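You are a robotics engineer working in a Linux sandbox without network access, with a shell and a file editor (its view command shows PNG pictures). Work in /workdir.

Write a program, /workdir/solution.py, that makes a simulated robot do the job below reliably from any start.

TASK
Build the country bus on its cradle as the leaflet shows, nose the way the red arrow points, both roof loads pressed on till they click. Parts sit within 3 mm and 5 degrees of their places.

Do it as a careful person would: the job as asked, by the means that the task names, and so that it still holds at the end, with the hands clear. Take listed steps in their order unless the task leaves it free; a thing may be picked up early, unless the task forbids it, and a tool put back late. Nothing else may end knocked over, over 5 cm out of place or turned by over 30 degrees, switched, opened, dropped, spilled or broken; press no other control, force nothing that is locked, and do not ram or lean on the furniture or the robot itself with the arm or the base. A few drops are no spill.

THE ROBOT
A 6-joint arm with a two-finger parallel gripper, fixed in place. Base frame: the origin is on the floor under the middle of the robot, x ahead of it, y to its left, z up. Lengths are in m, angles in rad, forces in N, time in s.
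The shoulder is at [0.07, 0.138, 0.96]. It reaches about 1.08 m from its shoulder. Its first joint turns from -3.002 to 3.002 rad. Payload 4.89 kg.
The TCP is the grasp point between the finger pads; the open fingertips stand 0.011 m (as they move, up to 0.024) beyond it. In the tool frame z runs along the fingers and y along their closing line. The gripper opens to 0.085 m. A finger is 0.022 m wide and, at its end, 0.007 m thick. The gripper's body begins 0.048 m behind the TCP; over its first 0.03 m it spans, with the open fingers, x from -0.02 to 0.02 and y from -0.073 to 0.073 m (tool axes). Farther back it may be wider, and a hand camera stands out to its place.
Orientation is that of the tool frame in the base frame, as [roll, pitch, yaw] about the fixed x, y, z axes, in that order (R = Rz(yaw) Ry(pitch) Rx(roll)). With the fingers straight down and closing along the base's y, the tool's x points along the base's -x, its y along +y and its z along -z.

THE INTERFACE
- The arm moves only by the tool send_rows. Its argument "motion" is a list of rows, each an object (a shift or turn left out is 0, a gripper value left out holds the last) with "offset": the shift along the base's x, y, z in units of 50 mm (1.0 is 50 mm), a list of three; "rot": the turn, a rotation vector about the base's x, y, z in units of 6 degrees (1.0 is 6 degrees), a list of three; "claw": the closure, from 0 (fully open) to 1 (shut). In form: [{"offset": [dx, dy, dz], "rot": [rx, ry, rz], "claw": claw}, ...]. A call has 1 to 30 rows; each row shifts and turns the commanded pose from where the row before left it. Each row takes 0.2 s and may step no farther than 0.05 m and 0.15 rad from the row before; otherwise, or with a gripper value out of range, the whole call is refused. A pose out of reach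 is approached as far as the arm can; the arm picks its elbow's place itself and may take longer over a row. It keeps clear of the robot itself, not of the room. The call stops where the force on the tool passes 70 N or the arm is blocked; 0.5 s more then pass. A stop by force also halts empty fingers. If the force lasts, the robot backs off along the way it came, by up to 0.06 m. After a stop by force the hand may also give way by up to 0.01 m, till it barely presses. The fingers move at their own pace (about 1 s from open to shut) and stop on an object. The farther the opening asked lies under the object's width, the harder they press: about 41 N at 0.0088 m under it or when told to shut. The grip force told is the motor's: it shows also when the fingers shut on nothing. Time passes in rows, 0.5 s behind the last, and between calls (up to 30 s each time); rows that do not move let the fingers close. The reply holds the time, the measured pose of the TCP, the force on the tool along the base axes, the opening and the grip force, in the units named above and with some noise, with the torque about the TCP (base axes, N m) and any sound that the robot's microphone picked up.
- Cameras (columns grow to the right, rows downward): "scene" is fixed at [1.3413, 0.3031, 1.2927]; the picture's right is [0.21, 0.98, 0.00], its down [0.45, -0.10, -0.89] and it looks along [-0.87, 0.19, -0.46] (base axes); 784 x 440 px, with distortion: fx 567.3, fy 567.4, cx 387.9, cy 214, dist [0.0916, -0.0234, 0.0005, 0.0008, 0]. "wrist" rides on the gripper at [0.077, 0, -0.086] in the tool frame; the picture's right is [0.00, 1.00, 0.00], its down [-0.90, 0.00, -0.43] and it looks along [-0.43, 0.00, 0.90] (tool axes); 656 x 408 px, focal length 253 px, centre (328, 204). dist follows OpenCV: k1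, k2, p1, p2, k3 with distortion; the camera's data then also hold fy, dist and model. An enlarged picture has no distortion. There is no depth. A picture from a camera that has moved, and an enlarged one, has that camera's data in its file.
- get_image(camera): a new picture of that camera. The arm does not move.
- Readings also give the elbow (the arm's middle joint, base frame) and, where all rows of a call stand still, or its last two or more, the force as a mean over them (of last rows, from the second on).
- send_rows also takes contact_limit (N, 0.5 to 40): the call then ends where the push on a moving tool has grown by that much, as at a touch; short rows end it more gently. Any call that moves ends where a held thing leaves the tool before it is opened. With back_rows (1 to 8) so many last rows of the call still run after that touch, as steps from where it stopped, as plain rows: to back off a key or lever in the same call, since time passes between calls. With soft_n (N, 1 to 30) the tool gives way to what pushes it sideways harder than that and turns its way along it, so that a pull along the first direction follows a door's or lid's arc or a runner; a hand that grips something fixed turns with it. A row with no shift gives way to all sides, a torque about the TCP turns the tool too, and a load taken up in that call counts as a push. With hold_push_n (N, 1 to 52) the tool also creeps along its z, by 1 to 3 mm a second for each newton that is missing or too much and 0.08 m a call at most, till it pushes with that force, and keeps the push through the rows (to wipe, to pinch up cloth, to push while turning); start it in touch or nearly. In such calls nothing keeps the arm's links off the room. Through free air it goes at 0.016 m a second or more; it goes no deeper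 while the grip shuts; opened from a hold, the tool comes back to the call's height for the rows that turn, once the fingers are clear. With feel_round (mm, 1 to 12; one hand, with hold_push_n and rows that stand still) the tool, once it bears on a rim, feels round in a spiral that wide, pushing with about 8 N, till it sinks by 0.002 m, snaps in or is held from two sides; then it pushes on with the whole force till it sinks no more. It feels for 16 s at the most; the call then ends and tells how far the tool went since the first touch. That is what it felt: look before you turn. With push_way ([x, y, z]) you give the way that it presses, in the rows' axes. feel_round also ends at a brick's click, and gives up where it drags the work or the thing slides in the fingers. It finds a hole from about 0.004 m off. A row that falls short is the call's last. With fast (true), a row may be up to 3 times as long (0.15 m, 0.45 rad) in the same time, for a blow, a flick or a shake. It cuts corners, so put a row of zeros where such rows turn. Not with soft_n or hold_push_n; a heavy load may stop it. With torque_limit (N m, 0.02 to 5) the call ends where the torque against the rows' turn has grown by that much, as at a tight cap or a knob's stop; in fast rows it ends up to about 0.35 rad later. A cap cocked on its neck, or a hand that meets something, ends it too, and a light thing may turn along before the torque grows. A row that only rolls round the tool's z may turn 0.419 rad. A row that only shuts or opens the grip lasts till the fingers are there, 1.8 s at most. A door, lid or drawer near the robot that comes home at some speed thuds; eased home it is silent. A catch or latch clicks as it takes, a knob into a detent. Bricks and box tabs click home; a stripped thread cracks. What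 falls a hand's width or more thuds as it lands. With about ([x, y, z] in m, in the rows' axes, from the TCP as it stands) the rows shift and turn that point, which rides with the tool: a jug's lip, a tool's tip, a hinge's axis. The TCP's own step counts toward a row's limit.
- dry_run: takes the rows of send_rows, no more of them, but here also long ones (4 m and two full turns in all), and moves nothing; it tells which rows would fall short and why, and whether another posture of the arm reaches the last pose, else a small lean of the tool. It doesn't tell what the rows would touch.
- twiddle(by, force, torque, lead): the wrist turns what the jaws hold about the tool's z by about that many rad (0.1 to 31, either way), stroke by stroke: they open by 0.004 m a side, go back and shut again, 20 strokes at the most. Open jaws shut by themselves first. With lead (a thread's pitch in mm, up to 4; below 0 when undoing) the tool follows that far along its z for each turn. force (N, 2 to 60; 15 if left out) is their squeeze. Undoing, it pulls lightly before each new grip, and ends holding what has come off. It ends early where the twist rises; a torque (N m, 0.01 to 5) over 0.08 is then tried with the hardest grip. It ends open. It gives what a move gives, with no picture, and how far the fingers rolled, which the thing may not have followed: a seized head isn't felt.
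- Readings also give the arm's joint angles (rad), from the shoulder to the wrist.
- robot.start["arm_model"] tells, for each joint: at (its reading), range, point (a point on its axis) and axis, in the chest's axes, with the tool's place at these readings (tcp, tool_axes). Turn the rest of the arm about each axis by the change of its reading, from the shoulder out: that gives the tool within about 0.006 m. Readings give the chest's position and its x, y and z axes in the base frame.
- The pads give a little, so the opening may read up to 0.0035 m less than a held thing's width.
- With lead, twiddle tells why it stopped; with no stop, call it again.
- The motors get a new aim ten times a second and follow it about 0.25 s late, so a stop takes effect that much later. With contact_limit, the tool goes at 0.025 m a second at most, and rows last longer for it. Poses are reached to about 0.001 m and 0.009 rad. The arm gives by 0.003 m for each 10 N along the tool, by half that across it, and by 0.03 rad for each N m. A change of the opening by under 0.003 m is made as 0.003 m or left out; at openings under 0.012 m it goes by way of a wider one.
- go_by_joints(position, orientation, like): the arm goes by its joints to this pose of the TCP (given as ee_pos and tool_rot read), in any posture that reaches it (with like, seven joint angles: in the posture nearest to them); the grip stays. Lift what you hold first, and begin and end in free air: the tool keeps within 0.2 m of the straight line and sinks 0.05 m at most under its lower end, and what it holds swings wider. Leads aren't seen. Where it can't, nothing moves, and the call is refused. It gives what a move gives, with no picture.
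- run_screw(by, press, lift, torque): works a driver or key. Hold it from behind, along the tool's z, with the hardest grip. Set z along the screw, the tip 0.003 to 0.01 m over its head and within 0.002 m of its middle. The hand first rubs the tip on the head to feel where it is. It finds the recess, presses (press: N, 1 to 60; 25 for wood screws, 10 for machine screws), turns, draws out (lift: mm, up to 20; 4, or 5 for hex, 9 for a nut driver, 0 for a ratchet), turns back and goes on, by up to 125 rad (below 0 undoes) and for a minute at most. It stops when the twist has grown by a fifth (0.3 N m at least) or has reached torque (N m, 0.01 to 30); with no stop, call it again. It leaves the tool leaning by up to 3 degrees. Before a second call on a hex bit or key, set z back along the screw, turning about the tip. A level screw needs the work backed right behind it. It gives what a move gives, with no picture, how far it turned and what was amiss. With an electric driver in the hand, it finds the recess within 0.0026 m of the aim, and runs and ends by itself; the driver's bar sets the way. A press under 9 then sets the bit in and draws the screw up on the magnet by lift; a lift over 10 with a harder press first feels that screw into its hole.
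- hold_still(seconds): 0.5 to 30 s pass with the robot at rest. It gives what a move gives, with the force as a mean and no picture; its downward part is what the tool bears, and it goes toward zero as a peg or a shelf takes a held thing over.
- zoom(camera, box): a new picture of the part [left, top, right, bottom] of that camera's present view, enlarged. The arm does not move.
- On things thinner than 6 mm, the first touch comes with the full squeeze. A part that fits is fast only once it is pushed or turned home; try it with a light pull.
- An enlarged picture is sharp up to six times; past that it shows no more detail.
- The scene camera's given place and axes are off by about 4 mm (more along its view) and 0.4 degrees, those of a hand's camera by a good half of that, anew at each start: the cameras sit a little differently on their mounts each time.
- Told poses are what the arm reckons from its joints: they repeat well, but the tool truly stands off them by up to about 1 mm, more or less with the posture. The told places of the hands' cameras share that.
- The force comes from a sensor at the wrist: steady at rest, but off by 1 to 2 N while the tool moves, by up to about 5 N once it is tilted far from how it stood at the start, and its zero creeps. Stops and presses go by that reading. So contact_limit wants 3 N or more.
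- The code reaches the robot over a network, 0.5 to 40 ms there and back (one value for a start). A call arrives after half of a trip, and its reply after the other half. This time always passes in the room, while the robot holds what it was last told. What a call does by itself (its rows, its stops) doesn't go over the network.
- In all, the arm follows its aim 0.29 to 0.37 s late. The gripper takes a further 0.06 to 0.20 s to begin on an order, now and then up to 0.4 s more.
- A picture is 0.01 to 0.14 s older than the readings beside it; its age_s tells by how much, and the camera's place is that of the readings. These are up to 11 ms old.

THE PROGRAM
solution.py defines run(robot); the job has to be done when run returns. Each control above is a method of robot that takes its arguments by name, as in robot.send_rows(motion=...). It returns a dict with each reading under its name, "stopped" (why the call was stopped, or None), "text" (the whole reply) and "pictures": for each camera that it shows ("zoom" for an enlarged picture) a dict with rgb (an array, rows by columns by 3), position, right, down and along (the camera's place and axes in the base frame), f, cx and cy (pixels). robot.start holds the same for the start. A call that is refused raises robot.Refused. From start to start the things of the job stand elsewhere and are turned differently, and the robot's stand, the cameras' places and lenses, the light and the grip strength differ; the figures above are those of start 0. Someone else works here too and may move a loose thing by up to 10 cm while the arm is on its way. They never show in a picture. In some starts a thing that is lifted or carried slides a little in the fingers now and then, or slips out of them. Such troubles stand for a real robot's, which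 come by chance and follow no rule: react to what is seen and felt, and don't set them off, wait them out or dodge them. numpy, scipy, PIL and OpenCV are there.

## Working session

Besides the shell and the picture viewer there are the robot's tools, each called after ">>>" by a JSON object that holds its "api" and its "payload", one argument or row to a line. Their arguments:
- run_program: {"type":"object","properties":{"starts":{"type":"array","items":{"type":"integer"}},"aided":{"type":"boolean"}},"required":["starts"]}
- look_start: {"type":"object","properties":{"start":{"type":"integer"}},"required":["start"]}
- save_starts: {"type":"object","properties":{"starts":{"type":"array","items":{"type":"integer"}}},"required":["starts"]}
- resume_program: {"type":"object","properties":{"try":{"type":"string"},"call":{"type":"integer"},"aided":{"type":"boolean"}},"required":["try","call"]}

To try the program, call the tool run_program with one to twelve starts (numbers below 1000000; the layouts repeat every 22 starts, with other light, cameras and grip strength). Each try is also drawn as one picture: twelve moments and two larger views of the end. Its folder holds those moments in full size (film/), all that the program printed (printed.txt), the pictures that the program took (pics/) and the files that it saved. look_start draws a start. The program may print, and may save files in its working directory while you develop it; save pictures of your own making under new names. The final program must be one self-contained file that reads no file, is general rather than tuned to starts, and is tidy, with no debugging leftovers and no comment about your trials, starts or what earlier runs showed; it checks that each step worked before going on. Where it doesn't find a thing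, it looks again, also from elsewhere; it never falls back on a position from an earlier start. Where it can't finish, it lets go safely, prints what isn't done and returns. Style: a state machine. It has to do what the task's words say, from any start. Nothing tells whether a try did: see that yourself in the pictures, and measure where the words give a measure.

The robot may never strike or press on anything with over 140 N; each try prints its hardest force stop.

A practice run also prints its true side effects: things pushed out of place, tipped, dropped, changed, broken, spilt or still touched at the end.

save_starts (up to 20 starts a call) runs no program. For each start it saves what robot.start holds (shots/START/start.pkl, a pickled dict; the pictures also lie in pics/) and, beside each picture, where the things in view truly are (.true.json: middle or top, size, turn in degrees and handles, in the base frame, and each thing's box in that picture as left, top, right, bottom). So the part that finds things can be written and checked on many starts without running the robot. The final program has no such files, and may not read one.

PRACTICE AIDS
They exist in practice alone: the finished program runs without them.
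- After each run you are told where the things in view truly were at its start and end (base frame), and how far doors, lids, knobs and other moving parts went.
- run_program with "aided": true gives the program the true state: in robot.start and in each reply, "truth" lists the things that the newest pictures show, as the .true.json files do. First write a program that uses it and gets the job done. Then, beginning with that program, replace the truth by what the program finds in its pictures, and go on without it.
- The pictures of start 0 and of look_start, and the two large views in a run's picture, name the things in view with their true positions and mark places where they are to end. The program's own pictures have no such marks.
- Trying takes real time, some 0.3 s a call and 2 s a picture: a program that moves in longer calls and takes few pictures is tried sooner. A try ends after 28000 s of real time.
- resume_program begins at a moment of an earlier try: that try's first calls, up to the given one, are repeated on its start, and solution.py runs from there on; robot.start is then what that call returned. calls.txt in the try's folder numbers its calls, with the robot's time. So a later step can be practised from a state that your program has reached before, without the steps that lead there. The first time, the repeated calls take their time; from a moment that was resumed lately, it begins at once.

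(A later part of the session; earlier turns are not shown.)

View /workdir/tmp/b0.png

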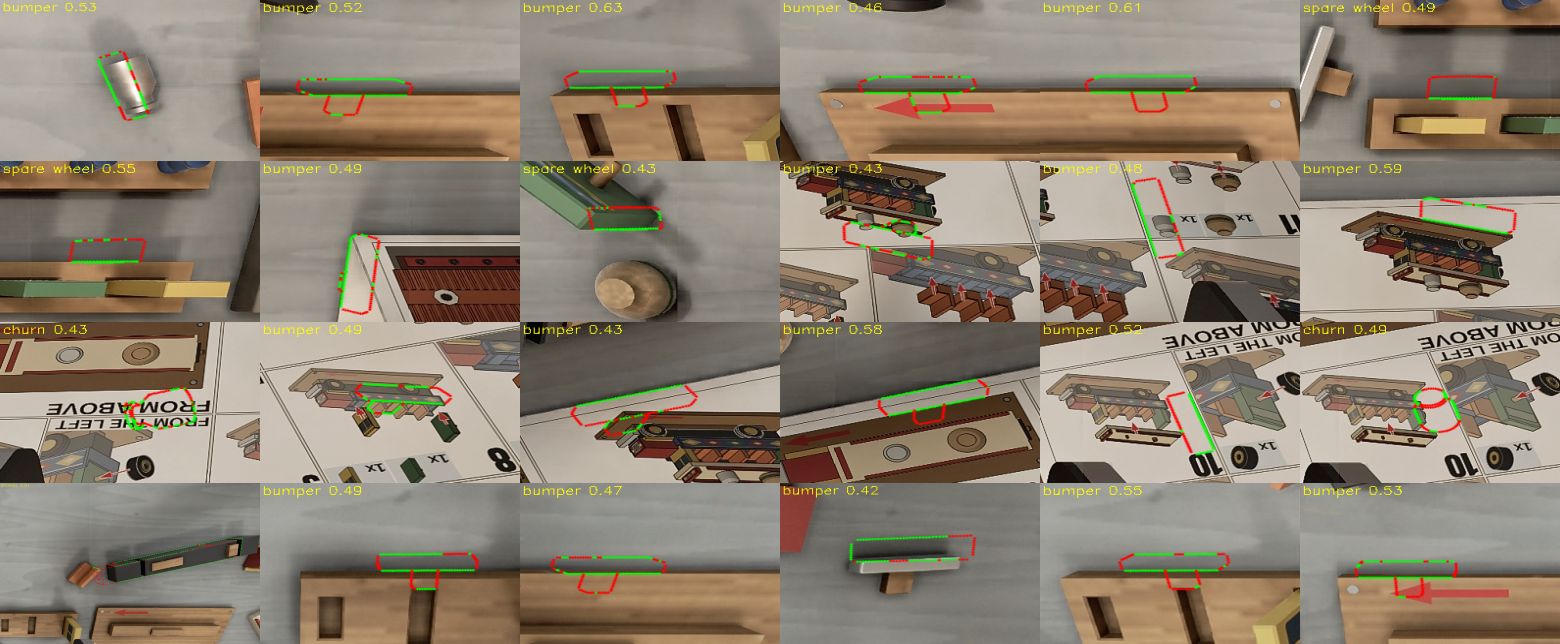

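View /workdir/tmp/a1.png

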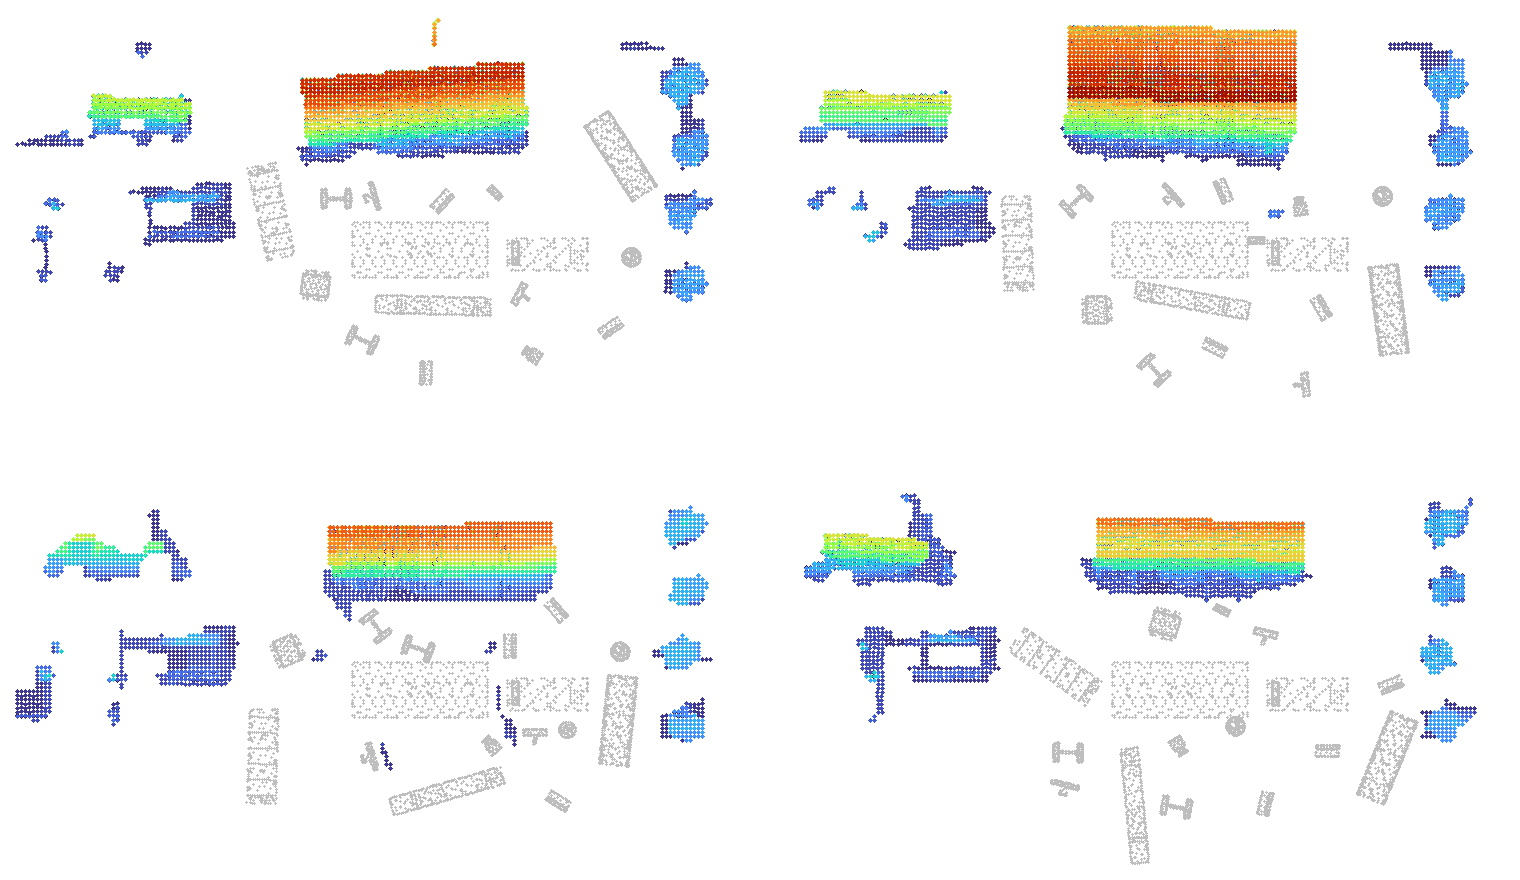

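```bash
cd /workdir; wc -l src/*.py; cat src/00*.py src/10_geometry.py 2>/dev/null
```

```text
  314 src/10_geometry.py
  179 src/20_models.py
   39 src/25_hand.py
  253 src/30_vision.py
  204 src/35_finder.py
   28 src/37_stereo.py
  138 src/40_arm.py
  219 src/50_planner.py
  103 src/60_world.py
 1477 total
"""Builds the toy country bus on its cradle.

Every part has a small solid model. The wrist camera finds the parts by matching these models
to its pictures, a planner picks grips that are clear and in reach at both ends of the carry,
and each part is measured in the hand against its seat before it is pushed home by feel.
The job itself is the state machine in class Job at the end of the file.

Lengths are in m and poses are 4 x 4 matrices; only the models are written in mm.
"""
import copy
import itertools
from dataclasses import dataclass

import cv2
import numpy as np
from scipy import ndimage
from scipy.spatial import ConvexHull, cKDTree
from scipy.spatial.transform import Rotation

MM = 0.001
DEG = np.pi / 180
X, Y, Z = np.eye(3)


# ---------------------------------------------------------------- poses

def unit(v):
    return v / np.maximum(np.linalg.norm(v, axis=-1, keepdims=True), 1e-12)


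def turn(rotvec):
    return cv2.Rodrigues(np.asarray(rotvec, float))[0]


def rotvec(R):
    return Rotation.from_matrix(R[:3, :3]).as_rotvec()


def pose(p=(0, 0, 0), R=None):
    T = np.eye(4)
    T[:3, 3] = p
    if R is not None:
        T[:3, :3] = R
    return T


def inverse(T):
    return pose(-T[:3, :3].T @ T[:3, 3], T[:3, :3].T)


def apply(T, points):
    return points @ T[:3, :3].T + T[:3, 3]


def shifted(T, shift):
    return pose(T[:3, 3] + shift, T[:3, :3])


def nudged(T, delta):
    """T moved by delta: a shift and a turn about its own origin, both in base axes."""
    return pose(T[:3, 3] + delta[:3], turn(delta[3:]) @ T[:3, :3])


def difference(A, B):
    """The delta that takes pose B to pose A."""
    return np.r_[A[:3, 3] - B[:3, 3], rotvec(A[:3, :3] @ B[:3, :3].T)]


def align(a, b):
    """The smallest rotation that takes direction a to direction b."""
    axis = np.cross(a, b)
    if np.linalg.norm(axis) < 1e-9:
        axis = np.cross(a, X if abs(a[0]) < 0.9 else Y)
    return turn(unit(axis) * np.arccos(np.clip(np.dot(a, b), -1, 1)))


def norm(v):
    return float(np.linalg.norm(v))


# ---------------------------------------------------------------- solid models

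class Solid:
    """A convex piece of a model, given by its corners (m)."""

    def __init__(self, corners, colour, rounded=False):
        self.corners, self.colour, self.rounded = np.asarray(corners, float), colour, rounded
        hull = ConvexHull(self.corners)
        _, first, face = np.unique(np.round(hull.equations, 6) + 0.0, axis=0,
                                   return_index=True, return_inverse=True)
        self.hull, self.face, self.planes = hull, face.ravel(), hull.equations[first]
        self.low, self.high = self.corners.min(0), self.corners.max(0)
        self.centre = (self.low + self.high) / 2
        self.radius = np.linalg.norm(self.corners - self.centre, axis=1).max()

    def depth(self, points):
        """How far the points lie outside (negative: inside)."""
        return (points @ self.planes[:, :3].T + self.planes[:, 3]).max(1)

    def hides(self, eye, points):
        """Which of the points this piece hides from the eye."""
        start = self.planes[:, :3] @ eye + self.planes[:, 3] + 0.12 * MM
        rate = (points - eye) @ self.planes[:, :3].T
        rate[np.abs(rate) < 1e-12] = 1e-12
        t = -start / rate
        enter = np.where(rate < 0, t, 0).max(1)
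        leave = np.where(rate > 0, t, 1).min(1)
        return enter < leave

    def edges(self):
        """Each edge as its two ends and the normals of the two faces that meet in it."""
        for i, neighbours in enumerate(self.hull.neighbors):
            for k, j in enumerate(neighbours):
                if i < j and self.face[i] != self.face[j]:
                    a, b = self.corners[np.delete(self.hull.simplices[i], k)]
                    yield a, b, self.planes[self.face[i], :3], self.planes[self.face[j], :3]

    def skin(self, step):
        """Points spread over the faces, with their normals."""
        for plane in self.planes:
            normal = plane[:3]
            u = unit(np.cross(normal, X if abs(normal[0]) < 0.7 else Y))
            axes = np.array([u, np.cross(normal, u)])
            flat = self.corners[np.abs(self.corners @ normal + plane[3]) < 1e-6] @ axes.T
            if np.ptp(flat, axis=0).prod() < step * step / 2:
                continue
            grid = np.array(list(itertools.product(*map(spread, flat.min(0), flat.max(0), [step] * 2))))
            points = grid @ axes - plane[3] * normal
            points = points[self.depth(points) < 1e-6]
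            yield points, np.tile(normal, (len(points), 1))


def spread(low, high, step):
    """The middles of equal cells of about that step between low and high."""
    n = max(1, int(round((high - low) / step)))
    return low + (np.arange(n) + 0.5) * (high - low) / n


def spans(*sizes):
    """Each size as (low, high); a single number stands for a span that is centred on zero."""
    return [(-s / 2, s / 2) if np.isscalar(s) else tuple(sorted(s)) for s in sizes]


def box(x, y, z, colour, top=0.0, foot=0.0, rounded=0.0):
    """A block in mm, chamfered round its top or foot, or with all its edges rounded."""
    bounds, corners = np.array(spans(x, y, z), float), []
    for corner in itertools.product(*bounds):
        inward = np.sign(bounds.mean(1) - corner)
        if rounded:
            corners += [corner + inward * rounded * (1 - axis) for axis in (X, Y, Z)]
        else:
            corners += [corner + inward * (foot if inward[2] > 0 else top) * axes for axes in (X + Y, Z)]
    return [Solid(np.unique(corners, axis=0) * MM, colour, bool(rounded))]


def pocketed(x, y, z, colour, pockets):
    """A block with square pockets (each three spans) cut from it, as a list of plain blocks."""
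    blocks = [spans(x, y, z)]
    for pocket in pockets:
        pocket, rest = spans(*pocket), []
        for block in blocks:
            if any(b[1] <= p[0] or b[0] >= p[1] for b, p in zip(block, pocket)):
                rest.append(block)
                continue
            for k in (2, 1, 0):
                (low, high), (start, end) = block[k], pocket[k]
                for span in ((low, start), (end, high)):
                    if span[1] > span[0]:
                        rest.append(block[:k] + [span] + block[k + 1:])
                block = block[:k] + [(max(low, start), min(high, end))] + block[k + 1:]
        blocks = rest
    return [solid for block in blocks for solid in box(*block, colour)]


class Lathe:
    """A turned piece: its outline is a list of (height, radius) in mm along the axis."""

    def __init__(self, outline, colour, axis=Z, at=(0, 0, 0), rounded=False):
        self.outline, self.colour, self.rounded = np.array(outline, float) * MM, colour, rounded
        self.frame = pose(np.array(at, float) * MM, align(Z, axis))
        self.bands = [(a, b) for a, b in zip(self.outline, self.outline[1:]) if b[0] > a[0]]

    def ring(self, height, radius, count):
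        angles = (np.arange(count) + 0.5) * 2 * np.pi / count
        out = np.c_[np.cos(angles), np.sin(angles), np.zeros(count)]
        return apply(self.frame, out * radius + Z * height), out @ self.frame[:3, :3].T

    def solids(self):
        return [Solid(np.vstack([self.ring(*a, 16)[0], self.ring(*b, 16)[0]]), self.colour)
                for a, b in self.bands]

    def rims(self, step):
        """Samples of the circular edges: points, tangents and the two faces' normals."""
        axis = self.frame[:3, 2]
        closed = np.vstack([[self.outline[0, 0], 0], self.outline, [self.outline[-1, 0], 0]])
        slopes = unit(np.diff(closed, axis=0))
        for (height, radius), before, after in zip(self.outline, slopes, slopes[1:]):
            points, out = self.ring(height, radius, max(10, int(2 * np.pi * radius / step)))
            yield (points, np.cross(axis, out),
                   out * before[0] - axis * before[1], out * after[0] - axis * after[1])

    def limbs(self, eye, step):
        """Samples of the outline that the eye sees along the sides: points and tangents."""
        eye = apply(inverse(self.frame), eye)
        away, bearing = np.hypot(eye[0], eye[1]), np.arctan2(eye[1], eye[0])
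        for (h0, r0), (h1, r1) in self.bands:
            slope = (r1 - r0) / (h1 - h0)
            cosine = (r0 + slope * (eye[2] - h0)) / max(away, 1e-9)
            if abs(cosine) >= 1:
                continue
            h = spread(h0, h1, step / np.hypot(1, slope))[:, None]
            for angle in bearing + np.arccos(cosine) * np.array([-1, 1]):
                out = np.array([np.cos(angle), np.sin(angle), 0])
                points = apply(self.frame, out * (r0 + slope * (h - h0)) + Z * h)
                yield points, np.tile(self.frame[:3, :3] @ unit(Z + slope * out), (len(h), 1))


@dataclass
class Print:
    """A flat convex mark on a face: its corners in mm, the face's normal and its colour."""
    corners: list
    normal: np.ndarray
    colour: str


class Model:
    """A rigid shape with samples of its edges and of its surface."""

    def __init__(self, pieces, step=2.0):
        self.step = step * MM
        self.lathes = [p for p in pieces if isinstance(p, Lathe)]
        blocks = [p for p in pieces if isinstance(p, Solid)]
        prints = [p for p in pieces if isinstance(p, Print)]
        self.solids = blocks + [s for lathe in self.lathes for s in lathe.solids()]
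        corners = np.vstack([s.corners for s in self.solids])
        self.corners = corners[ConvexHull(corners).vertices]
        self.centre = (corners.min(0) + corners.max(0)) / 2
        self.radius = np.linalg.norm(corners - self.centre, axis=1).max()
        self._sample_edges(blocks, prints)
        self._sample_skin(prints)

    def colour_at(self, points):
        colours = np.full(len(points), "", "U8")
        for solid in self.solids:
            colours[solid.depth(points) < 0] = solid.colour
        return colours

    def _line(self, a, b, *normals):
        points = a + spread(0, 1, self.step / norm(b - a))[:, None] * (b - a)
        return [points] + [np.tile(v, (len(points), 1)) for v in (unit(b - a), *normals)]

    def _sample_edges(self, blocks, prints):
        rows, probe = [], 0.25 * MM
        for piece in blocks + self.lathes:
            if isinstance(piece, Lathe):
                lines = list(piece.rims(self.step))
            else:
                lines = [self._line(*e) for e in piece.edges() if norm(e[0] - e[1]) > self.step]
            p, tangent, a, b = (np.vstack(column) for column in zip(*lines))
            cosine = (a * b).sum(1, keepdims=True)
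            over_a = self.colour_at(p + probe * (a - unit(b - a * cosine)))
            over_b = self.colour_at(p + probe * (b - unit(a - b * cosine)))
            open_corner = self.colour_at(p + probe * (a + b)) == ""
            flush = open_corner & ((over_a == piece.colour) | (over_b == piece.colour))
            keep = ((over_a == "") | (over_b == "")) & ~flush
            rows.append(np.c_[p, tangent, a, b, np.full(len(p), piece.rounded)][keep])
        for mark in prints:
            corners = np.array(mark.corners, float) * MM
            for a, b in zip(corners, np.roll(corners, 1, 0)):
                line = self._line(a, b, mark.normal, mark.normal)
                rows.append(np.c_[np.hstack(line), np.zeros(len(line[0]))])
        self.edge_rows = np.vstack(rows)

    def _sample_skin(self, prints):
        rows = [(p, n, np.full(len(p), s.colour, "U8")) for s in self.solids for p, n in s.skin(1.5 * self.step)]
        points, normals, colours = (np.concatenate(column) for column in zip(*rows))
        for mark in prints:
            corners = np.array(mark.corners, float) * MM
            slab = Solid(np.vstack([corners - mark.normal * MM, corners + mark.normal * MM]), mark.colour)
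            colours[slab.depth(points) < 0] = mark.colour
        bare = self.colour_at(points + normals * 0.2 * MM) == ""
        self.skin, self.skin_normals, self.skin_colours = points[bare], normals[bare], colours[bare]
        self.cloud = np.vstack([self.skin, self.edge_rows[::2, :3]])
        self.colours = sorted(set(self.skin_colours))
        self.area = len(self.skin) * (1.5 * self.step) ** 2

    def outline(self, eye):
        """The edge samples that face the eye: points, tangents and whether they are on the rim."""
        rows = self.edge_rows
        view = unit(eye - rows[:, :3])
        a, b = (view * rows[:, 6:9]).sum(1), (view * rows[:, 9:12]).sum(1)
        rim = np.minimum(a, b) < 0.05
        keep = (np.maximum(a, b) > 0.05) & (rim | (rows[:, 12] == 0))
        points, tangents, rims = [rows[keep, :3]], [rows[keep, 3:6]], [rim[keep]]
        for lathe in self.lathes:
            for p, tangent in lathe.limbs(eye, self.step):
                points.append(p)
                tangents.append(tangent)
                rims.append(np.ones(len(p), bool))
        return np.vstack(points), np.vstack(tangents), np.concatenate(rims)


def hidden_by(solids, T, eye, points):
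    """Which of the points the solids, standing at pose T, hide from the eye."""
    back = inverse(T)
    eye, points = apply(back, eye), apply(back, points)
    rays = unit(points - eye)
    hidden = np.zeros(len(points), bool)
    for solid in solids:
        to = solid.centre - eye
        near = np.flatnonzero((to @ to - (rays @ to) ** 2 < solid.radius ** 2) & ~hidden)
        if len(near):
            hidden[near] = solid.hides(eye, points[near])
    return hidden
```

```bash
cd /workdir; cat src/20_models.py src/25_hand.py
```

```text
# ---------------------------------------------------------------- the kit

def pair(make):
    """The pieces that make(side) gives for both sides."""
    return [piece for side in (-1, 1) for piece in make(side)]


def patch(x, y, z, normal, colour):
    """A rectangular print; its span along the normal is a single place."""
    corners = [[x, b, c] for b, c in ((y[0], z[0]), (y[1], z[0]), (y[1], z[1]), (y[0], z[1]))] if normal[0] else \
              [[a, y, c] for a, c in ((x[0], z[0]), (x[1], z[0]), (x[1], z[1]), (x[0], z[1]))]
    return [Print(corners, normal, colour)]


def turns(axis, count, about=(0, 0, 0)):
    """The poses that split a full turn about the axis into equal steps."""
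    about = np.array(about, float) * MM
    return [pose(about - R @ about, R) for R in (turn(axis * 2 * np.pi * k / count) for k in range(count))]


@dataclass
class Site:
    """Two faces that the fingers can take: their middle (mm), normal, distance (mm) and a cost."""
    at: tuple
    axis: np.ndarray
    width: float
    cost: float = 0.0
    curved: bool = False


class Kind:
    """A sort of thing: its shape, the colours that give it away, its symmetries and its grip sites."""

    def __init__(self, name, pieces, keys, twins=(np.eye(4),), sites=(), step=2.0, count=1):
        self.name, self.keys, self.sites, self.count = name, keys.split(), sites, count
        self.model, self.twins = Model(pieces, step), np.array(twins)
        self.rests = self._rests() if sites else [np.eye(4)]

    def _rests(self):
        """The poses in which it can lie on a table at height zero."""
        hull, weight = Solid(self.model.corners, ""), self.model.skin.mean(0)
        rests = []
        for plane in sorted(hull.planes, key=lambda plane: -np.abs(plane[:3]).max()):
            down = plane[:3]
            foot = weight - (weight @ down + plane[3]) * down
            around = foot + 1.5 * MM * np.array([T[:3, :2] @ [1, 0] for T in turns(Z, 8)]) @ align(Z, down).T
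            known = any((self.twins[:, :3, :3] @ down @ -rest[2, :3]).max() > np.cos(14 * DEG) for rest in rests)
            if hull.depth(around).max() < 0.01 * MM and not known and norm(foot - weight) < 45 * MM:
                rests.append(pose(-Z * plane[3], align(down, -Z)))
        return rests

    def twin_near(self, T, other):
        """Of the poses that look the same as T, the one that is turned least from the other."""
        twins = T @ self.twins
        best = twins[np.argmax((twins[:, :3, :3] * other[:3, :3]).sum((1, 2)))]
        if len(twins) < ROUND:
            return best
        axis = best[:3, :3] @ unit(rotvec(self.twins[1]))
        return pose(best[:3, 3], turn(axis * (difference(other, best)[3:] @ axis)) @ best[:3, :3])


def round_twins(axis, flip=None):
    flips = [np.eye(4)] if flip is None else turns(flip, 2)
    return [F @ T for F in flips for T in turns(axis, ROUND)]


ROUND = 24

CRADLE = Kind(
    "cradle",
    box(270, 110, (0, 10), "wood", rounded=0.8) + box(210, 28, (9, 26), "wood", rounded=0.6)
    + box(60, 14, (24, 32), "wood", top=1.3)
    + [Print([(35, -46.2, 10), (80.6, -46.2, 10), (80.6, -39.8, 10), (35, -39.8, 10)], Z, "red"),
       Print([(80.6, -52, 10), (105.1, -43, 10), (80.6, -34, 10)], Z, "red")]
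    + [Lathe([(9, 3.2), (10.5, 3.2)], "silver", at=(x, y, 0)) for x in (-126, 126) for y in (-46, 46)],
    "wood", step=4)

RACK = Kind(
    "rack",
    pocketed((-17, 142.6), 64, (0, 15.6), "wood",
             [((x - 7.1, x + 7.1), width, (6, 40)) for x, width in ((0, 50), (70.2, 50), (124, 36))]),
    "wood", step=4)

CHASSIS = Kind(
    "chassis",
    box(230, 35, (0, 6.8), "black") + box((-115, -71.7), 35, (6.8, 30.8), "black", top=1.3)
    + box((-64.4, 81.5), 35, (6.8, 30.8), "black", top=1.3)
    + pocketed((88.9, 115), 35, (6.8, 30.8), "black", [((97, 120), 17.5, (11.5, 21))])
    + box((-56, -6), 16, (28, 36), "wood", top=1.3) + box((64.5, 79.5), 23, (28, 36), "wood", top=1.3),
    "black", step=3,
    sites=[Site((x, 0, 21), Y, 35, abs(x) / 40) for x in (-40, -20, 0, 20, 40)] + [Site((20, 0, 15.4), Z, 30.8)])

WHEEL_SET = Kind(
    "wheel set",
    [Lathe([(-19, 3), (19, 3)], "silver", Y)]
    + pair(lambda s: [Lathe([(19, 17.9), (21, 19.9), (27, 19.9), (29, 17.9)], "black", s * Y),
                      Lathe([(18.85, 10.1), (29.15, 10.1)], "yellow", s * Y)]),
    "black", round_twins(Y, X), count=2,
    sites=[Site((0, 0, 0), Y, 58), Site((0, 24, 0), X, 39.8, 1.5, True)])

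BUMPER = Kind(
    "bumper",
    box((0, 8.2), 56, (0, 14), "silver", rounded=1.0) + box((-17, 2), 14.2, (0, 7.8), "wood", rounded=0.6),
    "wood silver", step=1.5,
    sites=[Site((4.1, 0, 7), Y, 56), Site((4.1, 0, 7), Z, 14, 0.5), Site((4.1, 19.5, 7), X, 8.2, 1.0),
           Site((4.1, -19.5, 7), X, 8.2, 1.0)])

BONNET = Kind(
    "bonnet",
    box(54, 40, (0, 27.8), "red") + pair(lambda s: box((-24, 22), (20.5 * s, 29 * s), (0, 7.4), "yellow", rounded=1.9))
    + patch(27, (-9.4, 9.4), (2.2, 23), X, "black"),
    "red",
    sites=[Site((0, 0, 19), Y, 40), Site((0, 0, 16), X, 54, 0.3), Site((0, 0, 14), Z, 27.8, 0.5)])

BODY = Kind(
    "body",
    box(178, 58, (0, 9.4), "blue")
    + pair(lambda s: [piece for a, b in ((11.5, 30.5), (53.5, 72.6), (85.4, 89))
                      for piece in box((a * s, b * s), 52, (9.4, 19.2), "blue", top=1.3)])
    + pair(lambda s: box(175, (23.6 * s, 27 * s), (9.4, 19.2), "blue", top=1.3)
           + box(178, (25.1 * s, 29 * s), (9.4, 30), "blue", rounded=0.5)
           + [mark for z in (2, 25.2) for mark in patch((-86, 86), 29 * s, (z, z + 2), s * Y, "any")]
           + [Print([(34.4 * k + x, 29 * s, 14.5 + z) for x, z in ((-17, 0), (0, -8.9), (17, 0), (0, 8.9))], s * Y, "any")
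              for k in range(-2, 3)]),
    "blue", turns(Z, 2), step=3,
    sites=[Site((x, 0, 19), Y, 58, x / 30) for x in (0, 15, 30, 45)]
    + [Site((21, 0, 15), X, 19, 1.5), Site((0, 0, 15), Z, 30, 2.0)])

BENCH = Kind(
    "bench",
    box(22, 46, (0, 18.4), "orange", rounded=0.6) + box((-11, -5.4), 46, (17, 42), "orange", rounded=0.6),
    "orange", count=3,
    sites=[Site((-8.2, 0, 31), X, 5.6, 0.2), Site((-8.2, 0, 32), Y, 46), Site((-2, 0, 12), Y, 46),
           Site((0, 0, 10), X, 22, 0.3), Site((-8.2, 0, 21), Z, 42, 1.0)])

PANEL_SITES = [Site((0, 0, 54), Y, 46), Site((0, 0, 56), X, 12, 0.1), Site((0, 0, 42), Y, 46, 0.3),
               Site((0, 0, 30), Y, 46, 0.6), Site((0, 0, 34), Z, 68, 1.0)]

WINDSCREEN = Kind(
    "windscreen",
    box(12, 46, (0, 68), "yellow", top=1.3, foot=0.8)
    + pair(lambda s: pair(lambda t: patch(6 * s, (1.3 * t, 19.4 * t), (34.2, 57.2), s * X, "any"))),
    "yellow", turns(Z, 2), sites=PANEL_SITES)

TAIL_BOARD = Kind(
    "tail board",
    box(12, 46, (0, 68), "green", top=1.3, foot=0.8) + patch(-6, (-21, 21), (48.3, 60.3), -X, "any")
    + [Lathe([(5, 3.5), (22, 3.5), (23, 2.5)], "wood", -X, (0, 0, 28.1))],
    "green", sites=PANEL_SITES)

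SPARE_WHEEL = Kind(
    "spare wheel",
    [Lathe([(-6, 15.9), (6, 15.9)], "black", X), Lathe([(-6.2, 9.1), (6.2, 9.1)], "yellow", X),
     Lathe([(-6.3, 4.1), (6.3, 4.1)], "any", X)],
    "black", round_twins(X, Z), step=1.5,
    sites=[Site((0, 0, 0), Y, 31.8, 0, True), Site((0, 0, 0), X, 12.4, 0.5)])

ROOF = Kind(
    "roof",
    box(188, 58, (0, 11.5), "cream") + box((82.3, 88), 47, (10.5, 25.5), "red", rounded=0.8)
    + pair(lambda s: box((-90, 70), (24 * s, 28 * s), (10.5, 17.4), "red", rounded=0.6))
    + [Lathe([(10.5, r), (20.4, r), (21.4, r - 0.9)], "wood", at=(x, 0, 0)) for x, r in ((-40, 4.9), (30, 2.9))],
    "cream", step=3,
    sites=[Site((x, 0, 7), Y, 58, abs(x) / 30) for x in (-45, -30, -15, 0, 15, 30, 45)])

SACK = Kind(
    "sack",
    [Lathe([(0, 15.7), (3, 17.9), (10, 18.3), (18, 18), (24, 14.1), (27.5, 11.2), (29, 6.3), (33.5, 9)], "tan", rounded=True),
     Lathe([(8.5, 18.35), (12.5, 18.35)], "green")],
    "tan green", round_twins(Z), step=1.5, sites=[Site((0, 0, 12), Y, 36, 0, True)])

CHURN = Kind(
    "churn",
    [Lathe([(0, 13), (20, 13), (28.6, 6.9), (32, 6.9)], "silver", rounded=True), Lathe([(32, 10), (35, 10)], "silver")],
    "silver", round_twins(Z), step=1.5, sites=[Site((0, 0, 12), Y, 26, 0, True)])

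KIT = [CHASSIS, BODY, ROOF, BENCH, BONNET, WINDSCREEN, TAIL_BOARD, WHEEL_SET, SPARE_WHEEL, SACK, BUMPER, CHURN]


# ---------------------------------------------------------------- the hand's shape

FULL_OPENING = 85 * MM
LENS = pose((0.077, 0, -0.086), np.array([Y, unit(np.array([-0.903, 0, -0.43])), unit(np.array([-0.43, 0, 0.903]))]).T)


def tip_reach(opening):
    """How far the fingertips stand beyond the TCP; they swing on 57 mm links."""
    return 24.2 * MM - 57 * MM + np.sqrt((57 * MM) ** 2 - (opening / 2 - 6 * MM) ** 2)


class HandShape:
    """The gripper's convex pieces in the tool frame at one opening."""
    known = {}

    def __init__(self, opening):
        w, e = opening / 2 / MM, tip_reach(opening) / MM
        sections = [(11, [(w, e), (w + 7, e), (w + 7, e - 38), (w, e - 38)]),
                    (8, [(w + 7, e - 5), (w + 13, e - 6), (w + 15, e - 38), (w + 7, e - 38)]),
                    (14, [(w + 1, e - 38), (w + 16, e - 33), (w + 36, e - 43), (w + 39, e - 60), (w + 1, e - 60)]),
                    (20, [(w + 1, e - 40), (w + 20, e - 40), (w + 39, e - 56), (75, -75), (75, -105), (6, -105), (6, -80)])]
        sides = [[Solid(np.array([(x, side * y, z) for x in (-half, half) for y, z in section]) * MM, "black")
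                  for side in (-1, 1)] for half, section in sections]
        self.solids = [s for pair in sides for s in pair] + box(40, 50, (-105, -48), "black")
        housing = (Lathe([(-185, 41), (-78, 41)], "black").solids()
                   + box((-54, -25), 40, (-135, -72), "black")
                   + box((25, 112), 42, (-130, -72), "black"))
        self.half = [s for s in self.solids + housing if s.high[1] > 0]
        self.corners = np.vstack([s.corners for s in self.solids + housing])
        self.centre, self.radius = np.array([0, 0, -0.05]), 0.11

    @classmethod
    def at(cls, opening):
        key = int(round(np.clip(opening, 0, FULL_OPENING) / MM))
        if key not in cls.known:
            cls.known[key] = cls(key * MM)
        return cls.known[key]
```

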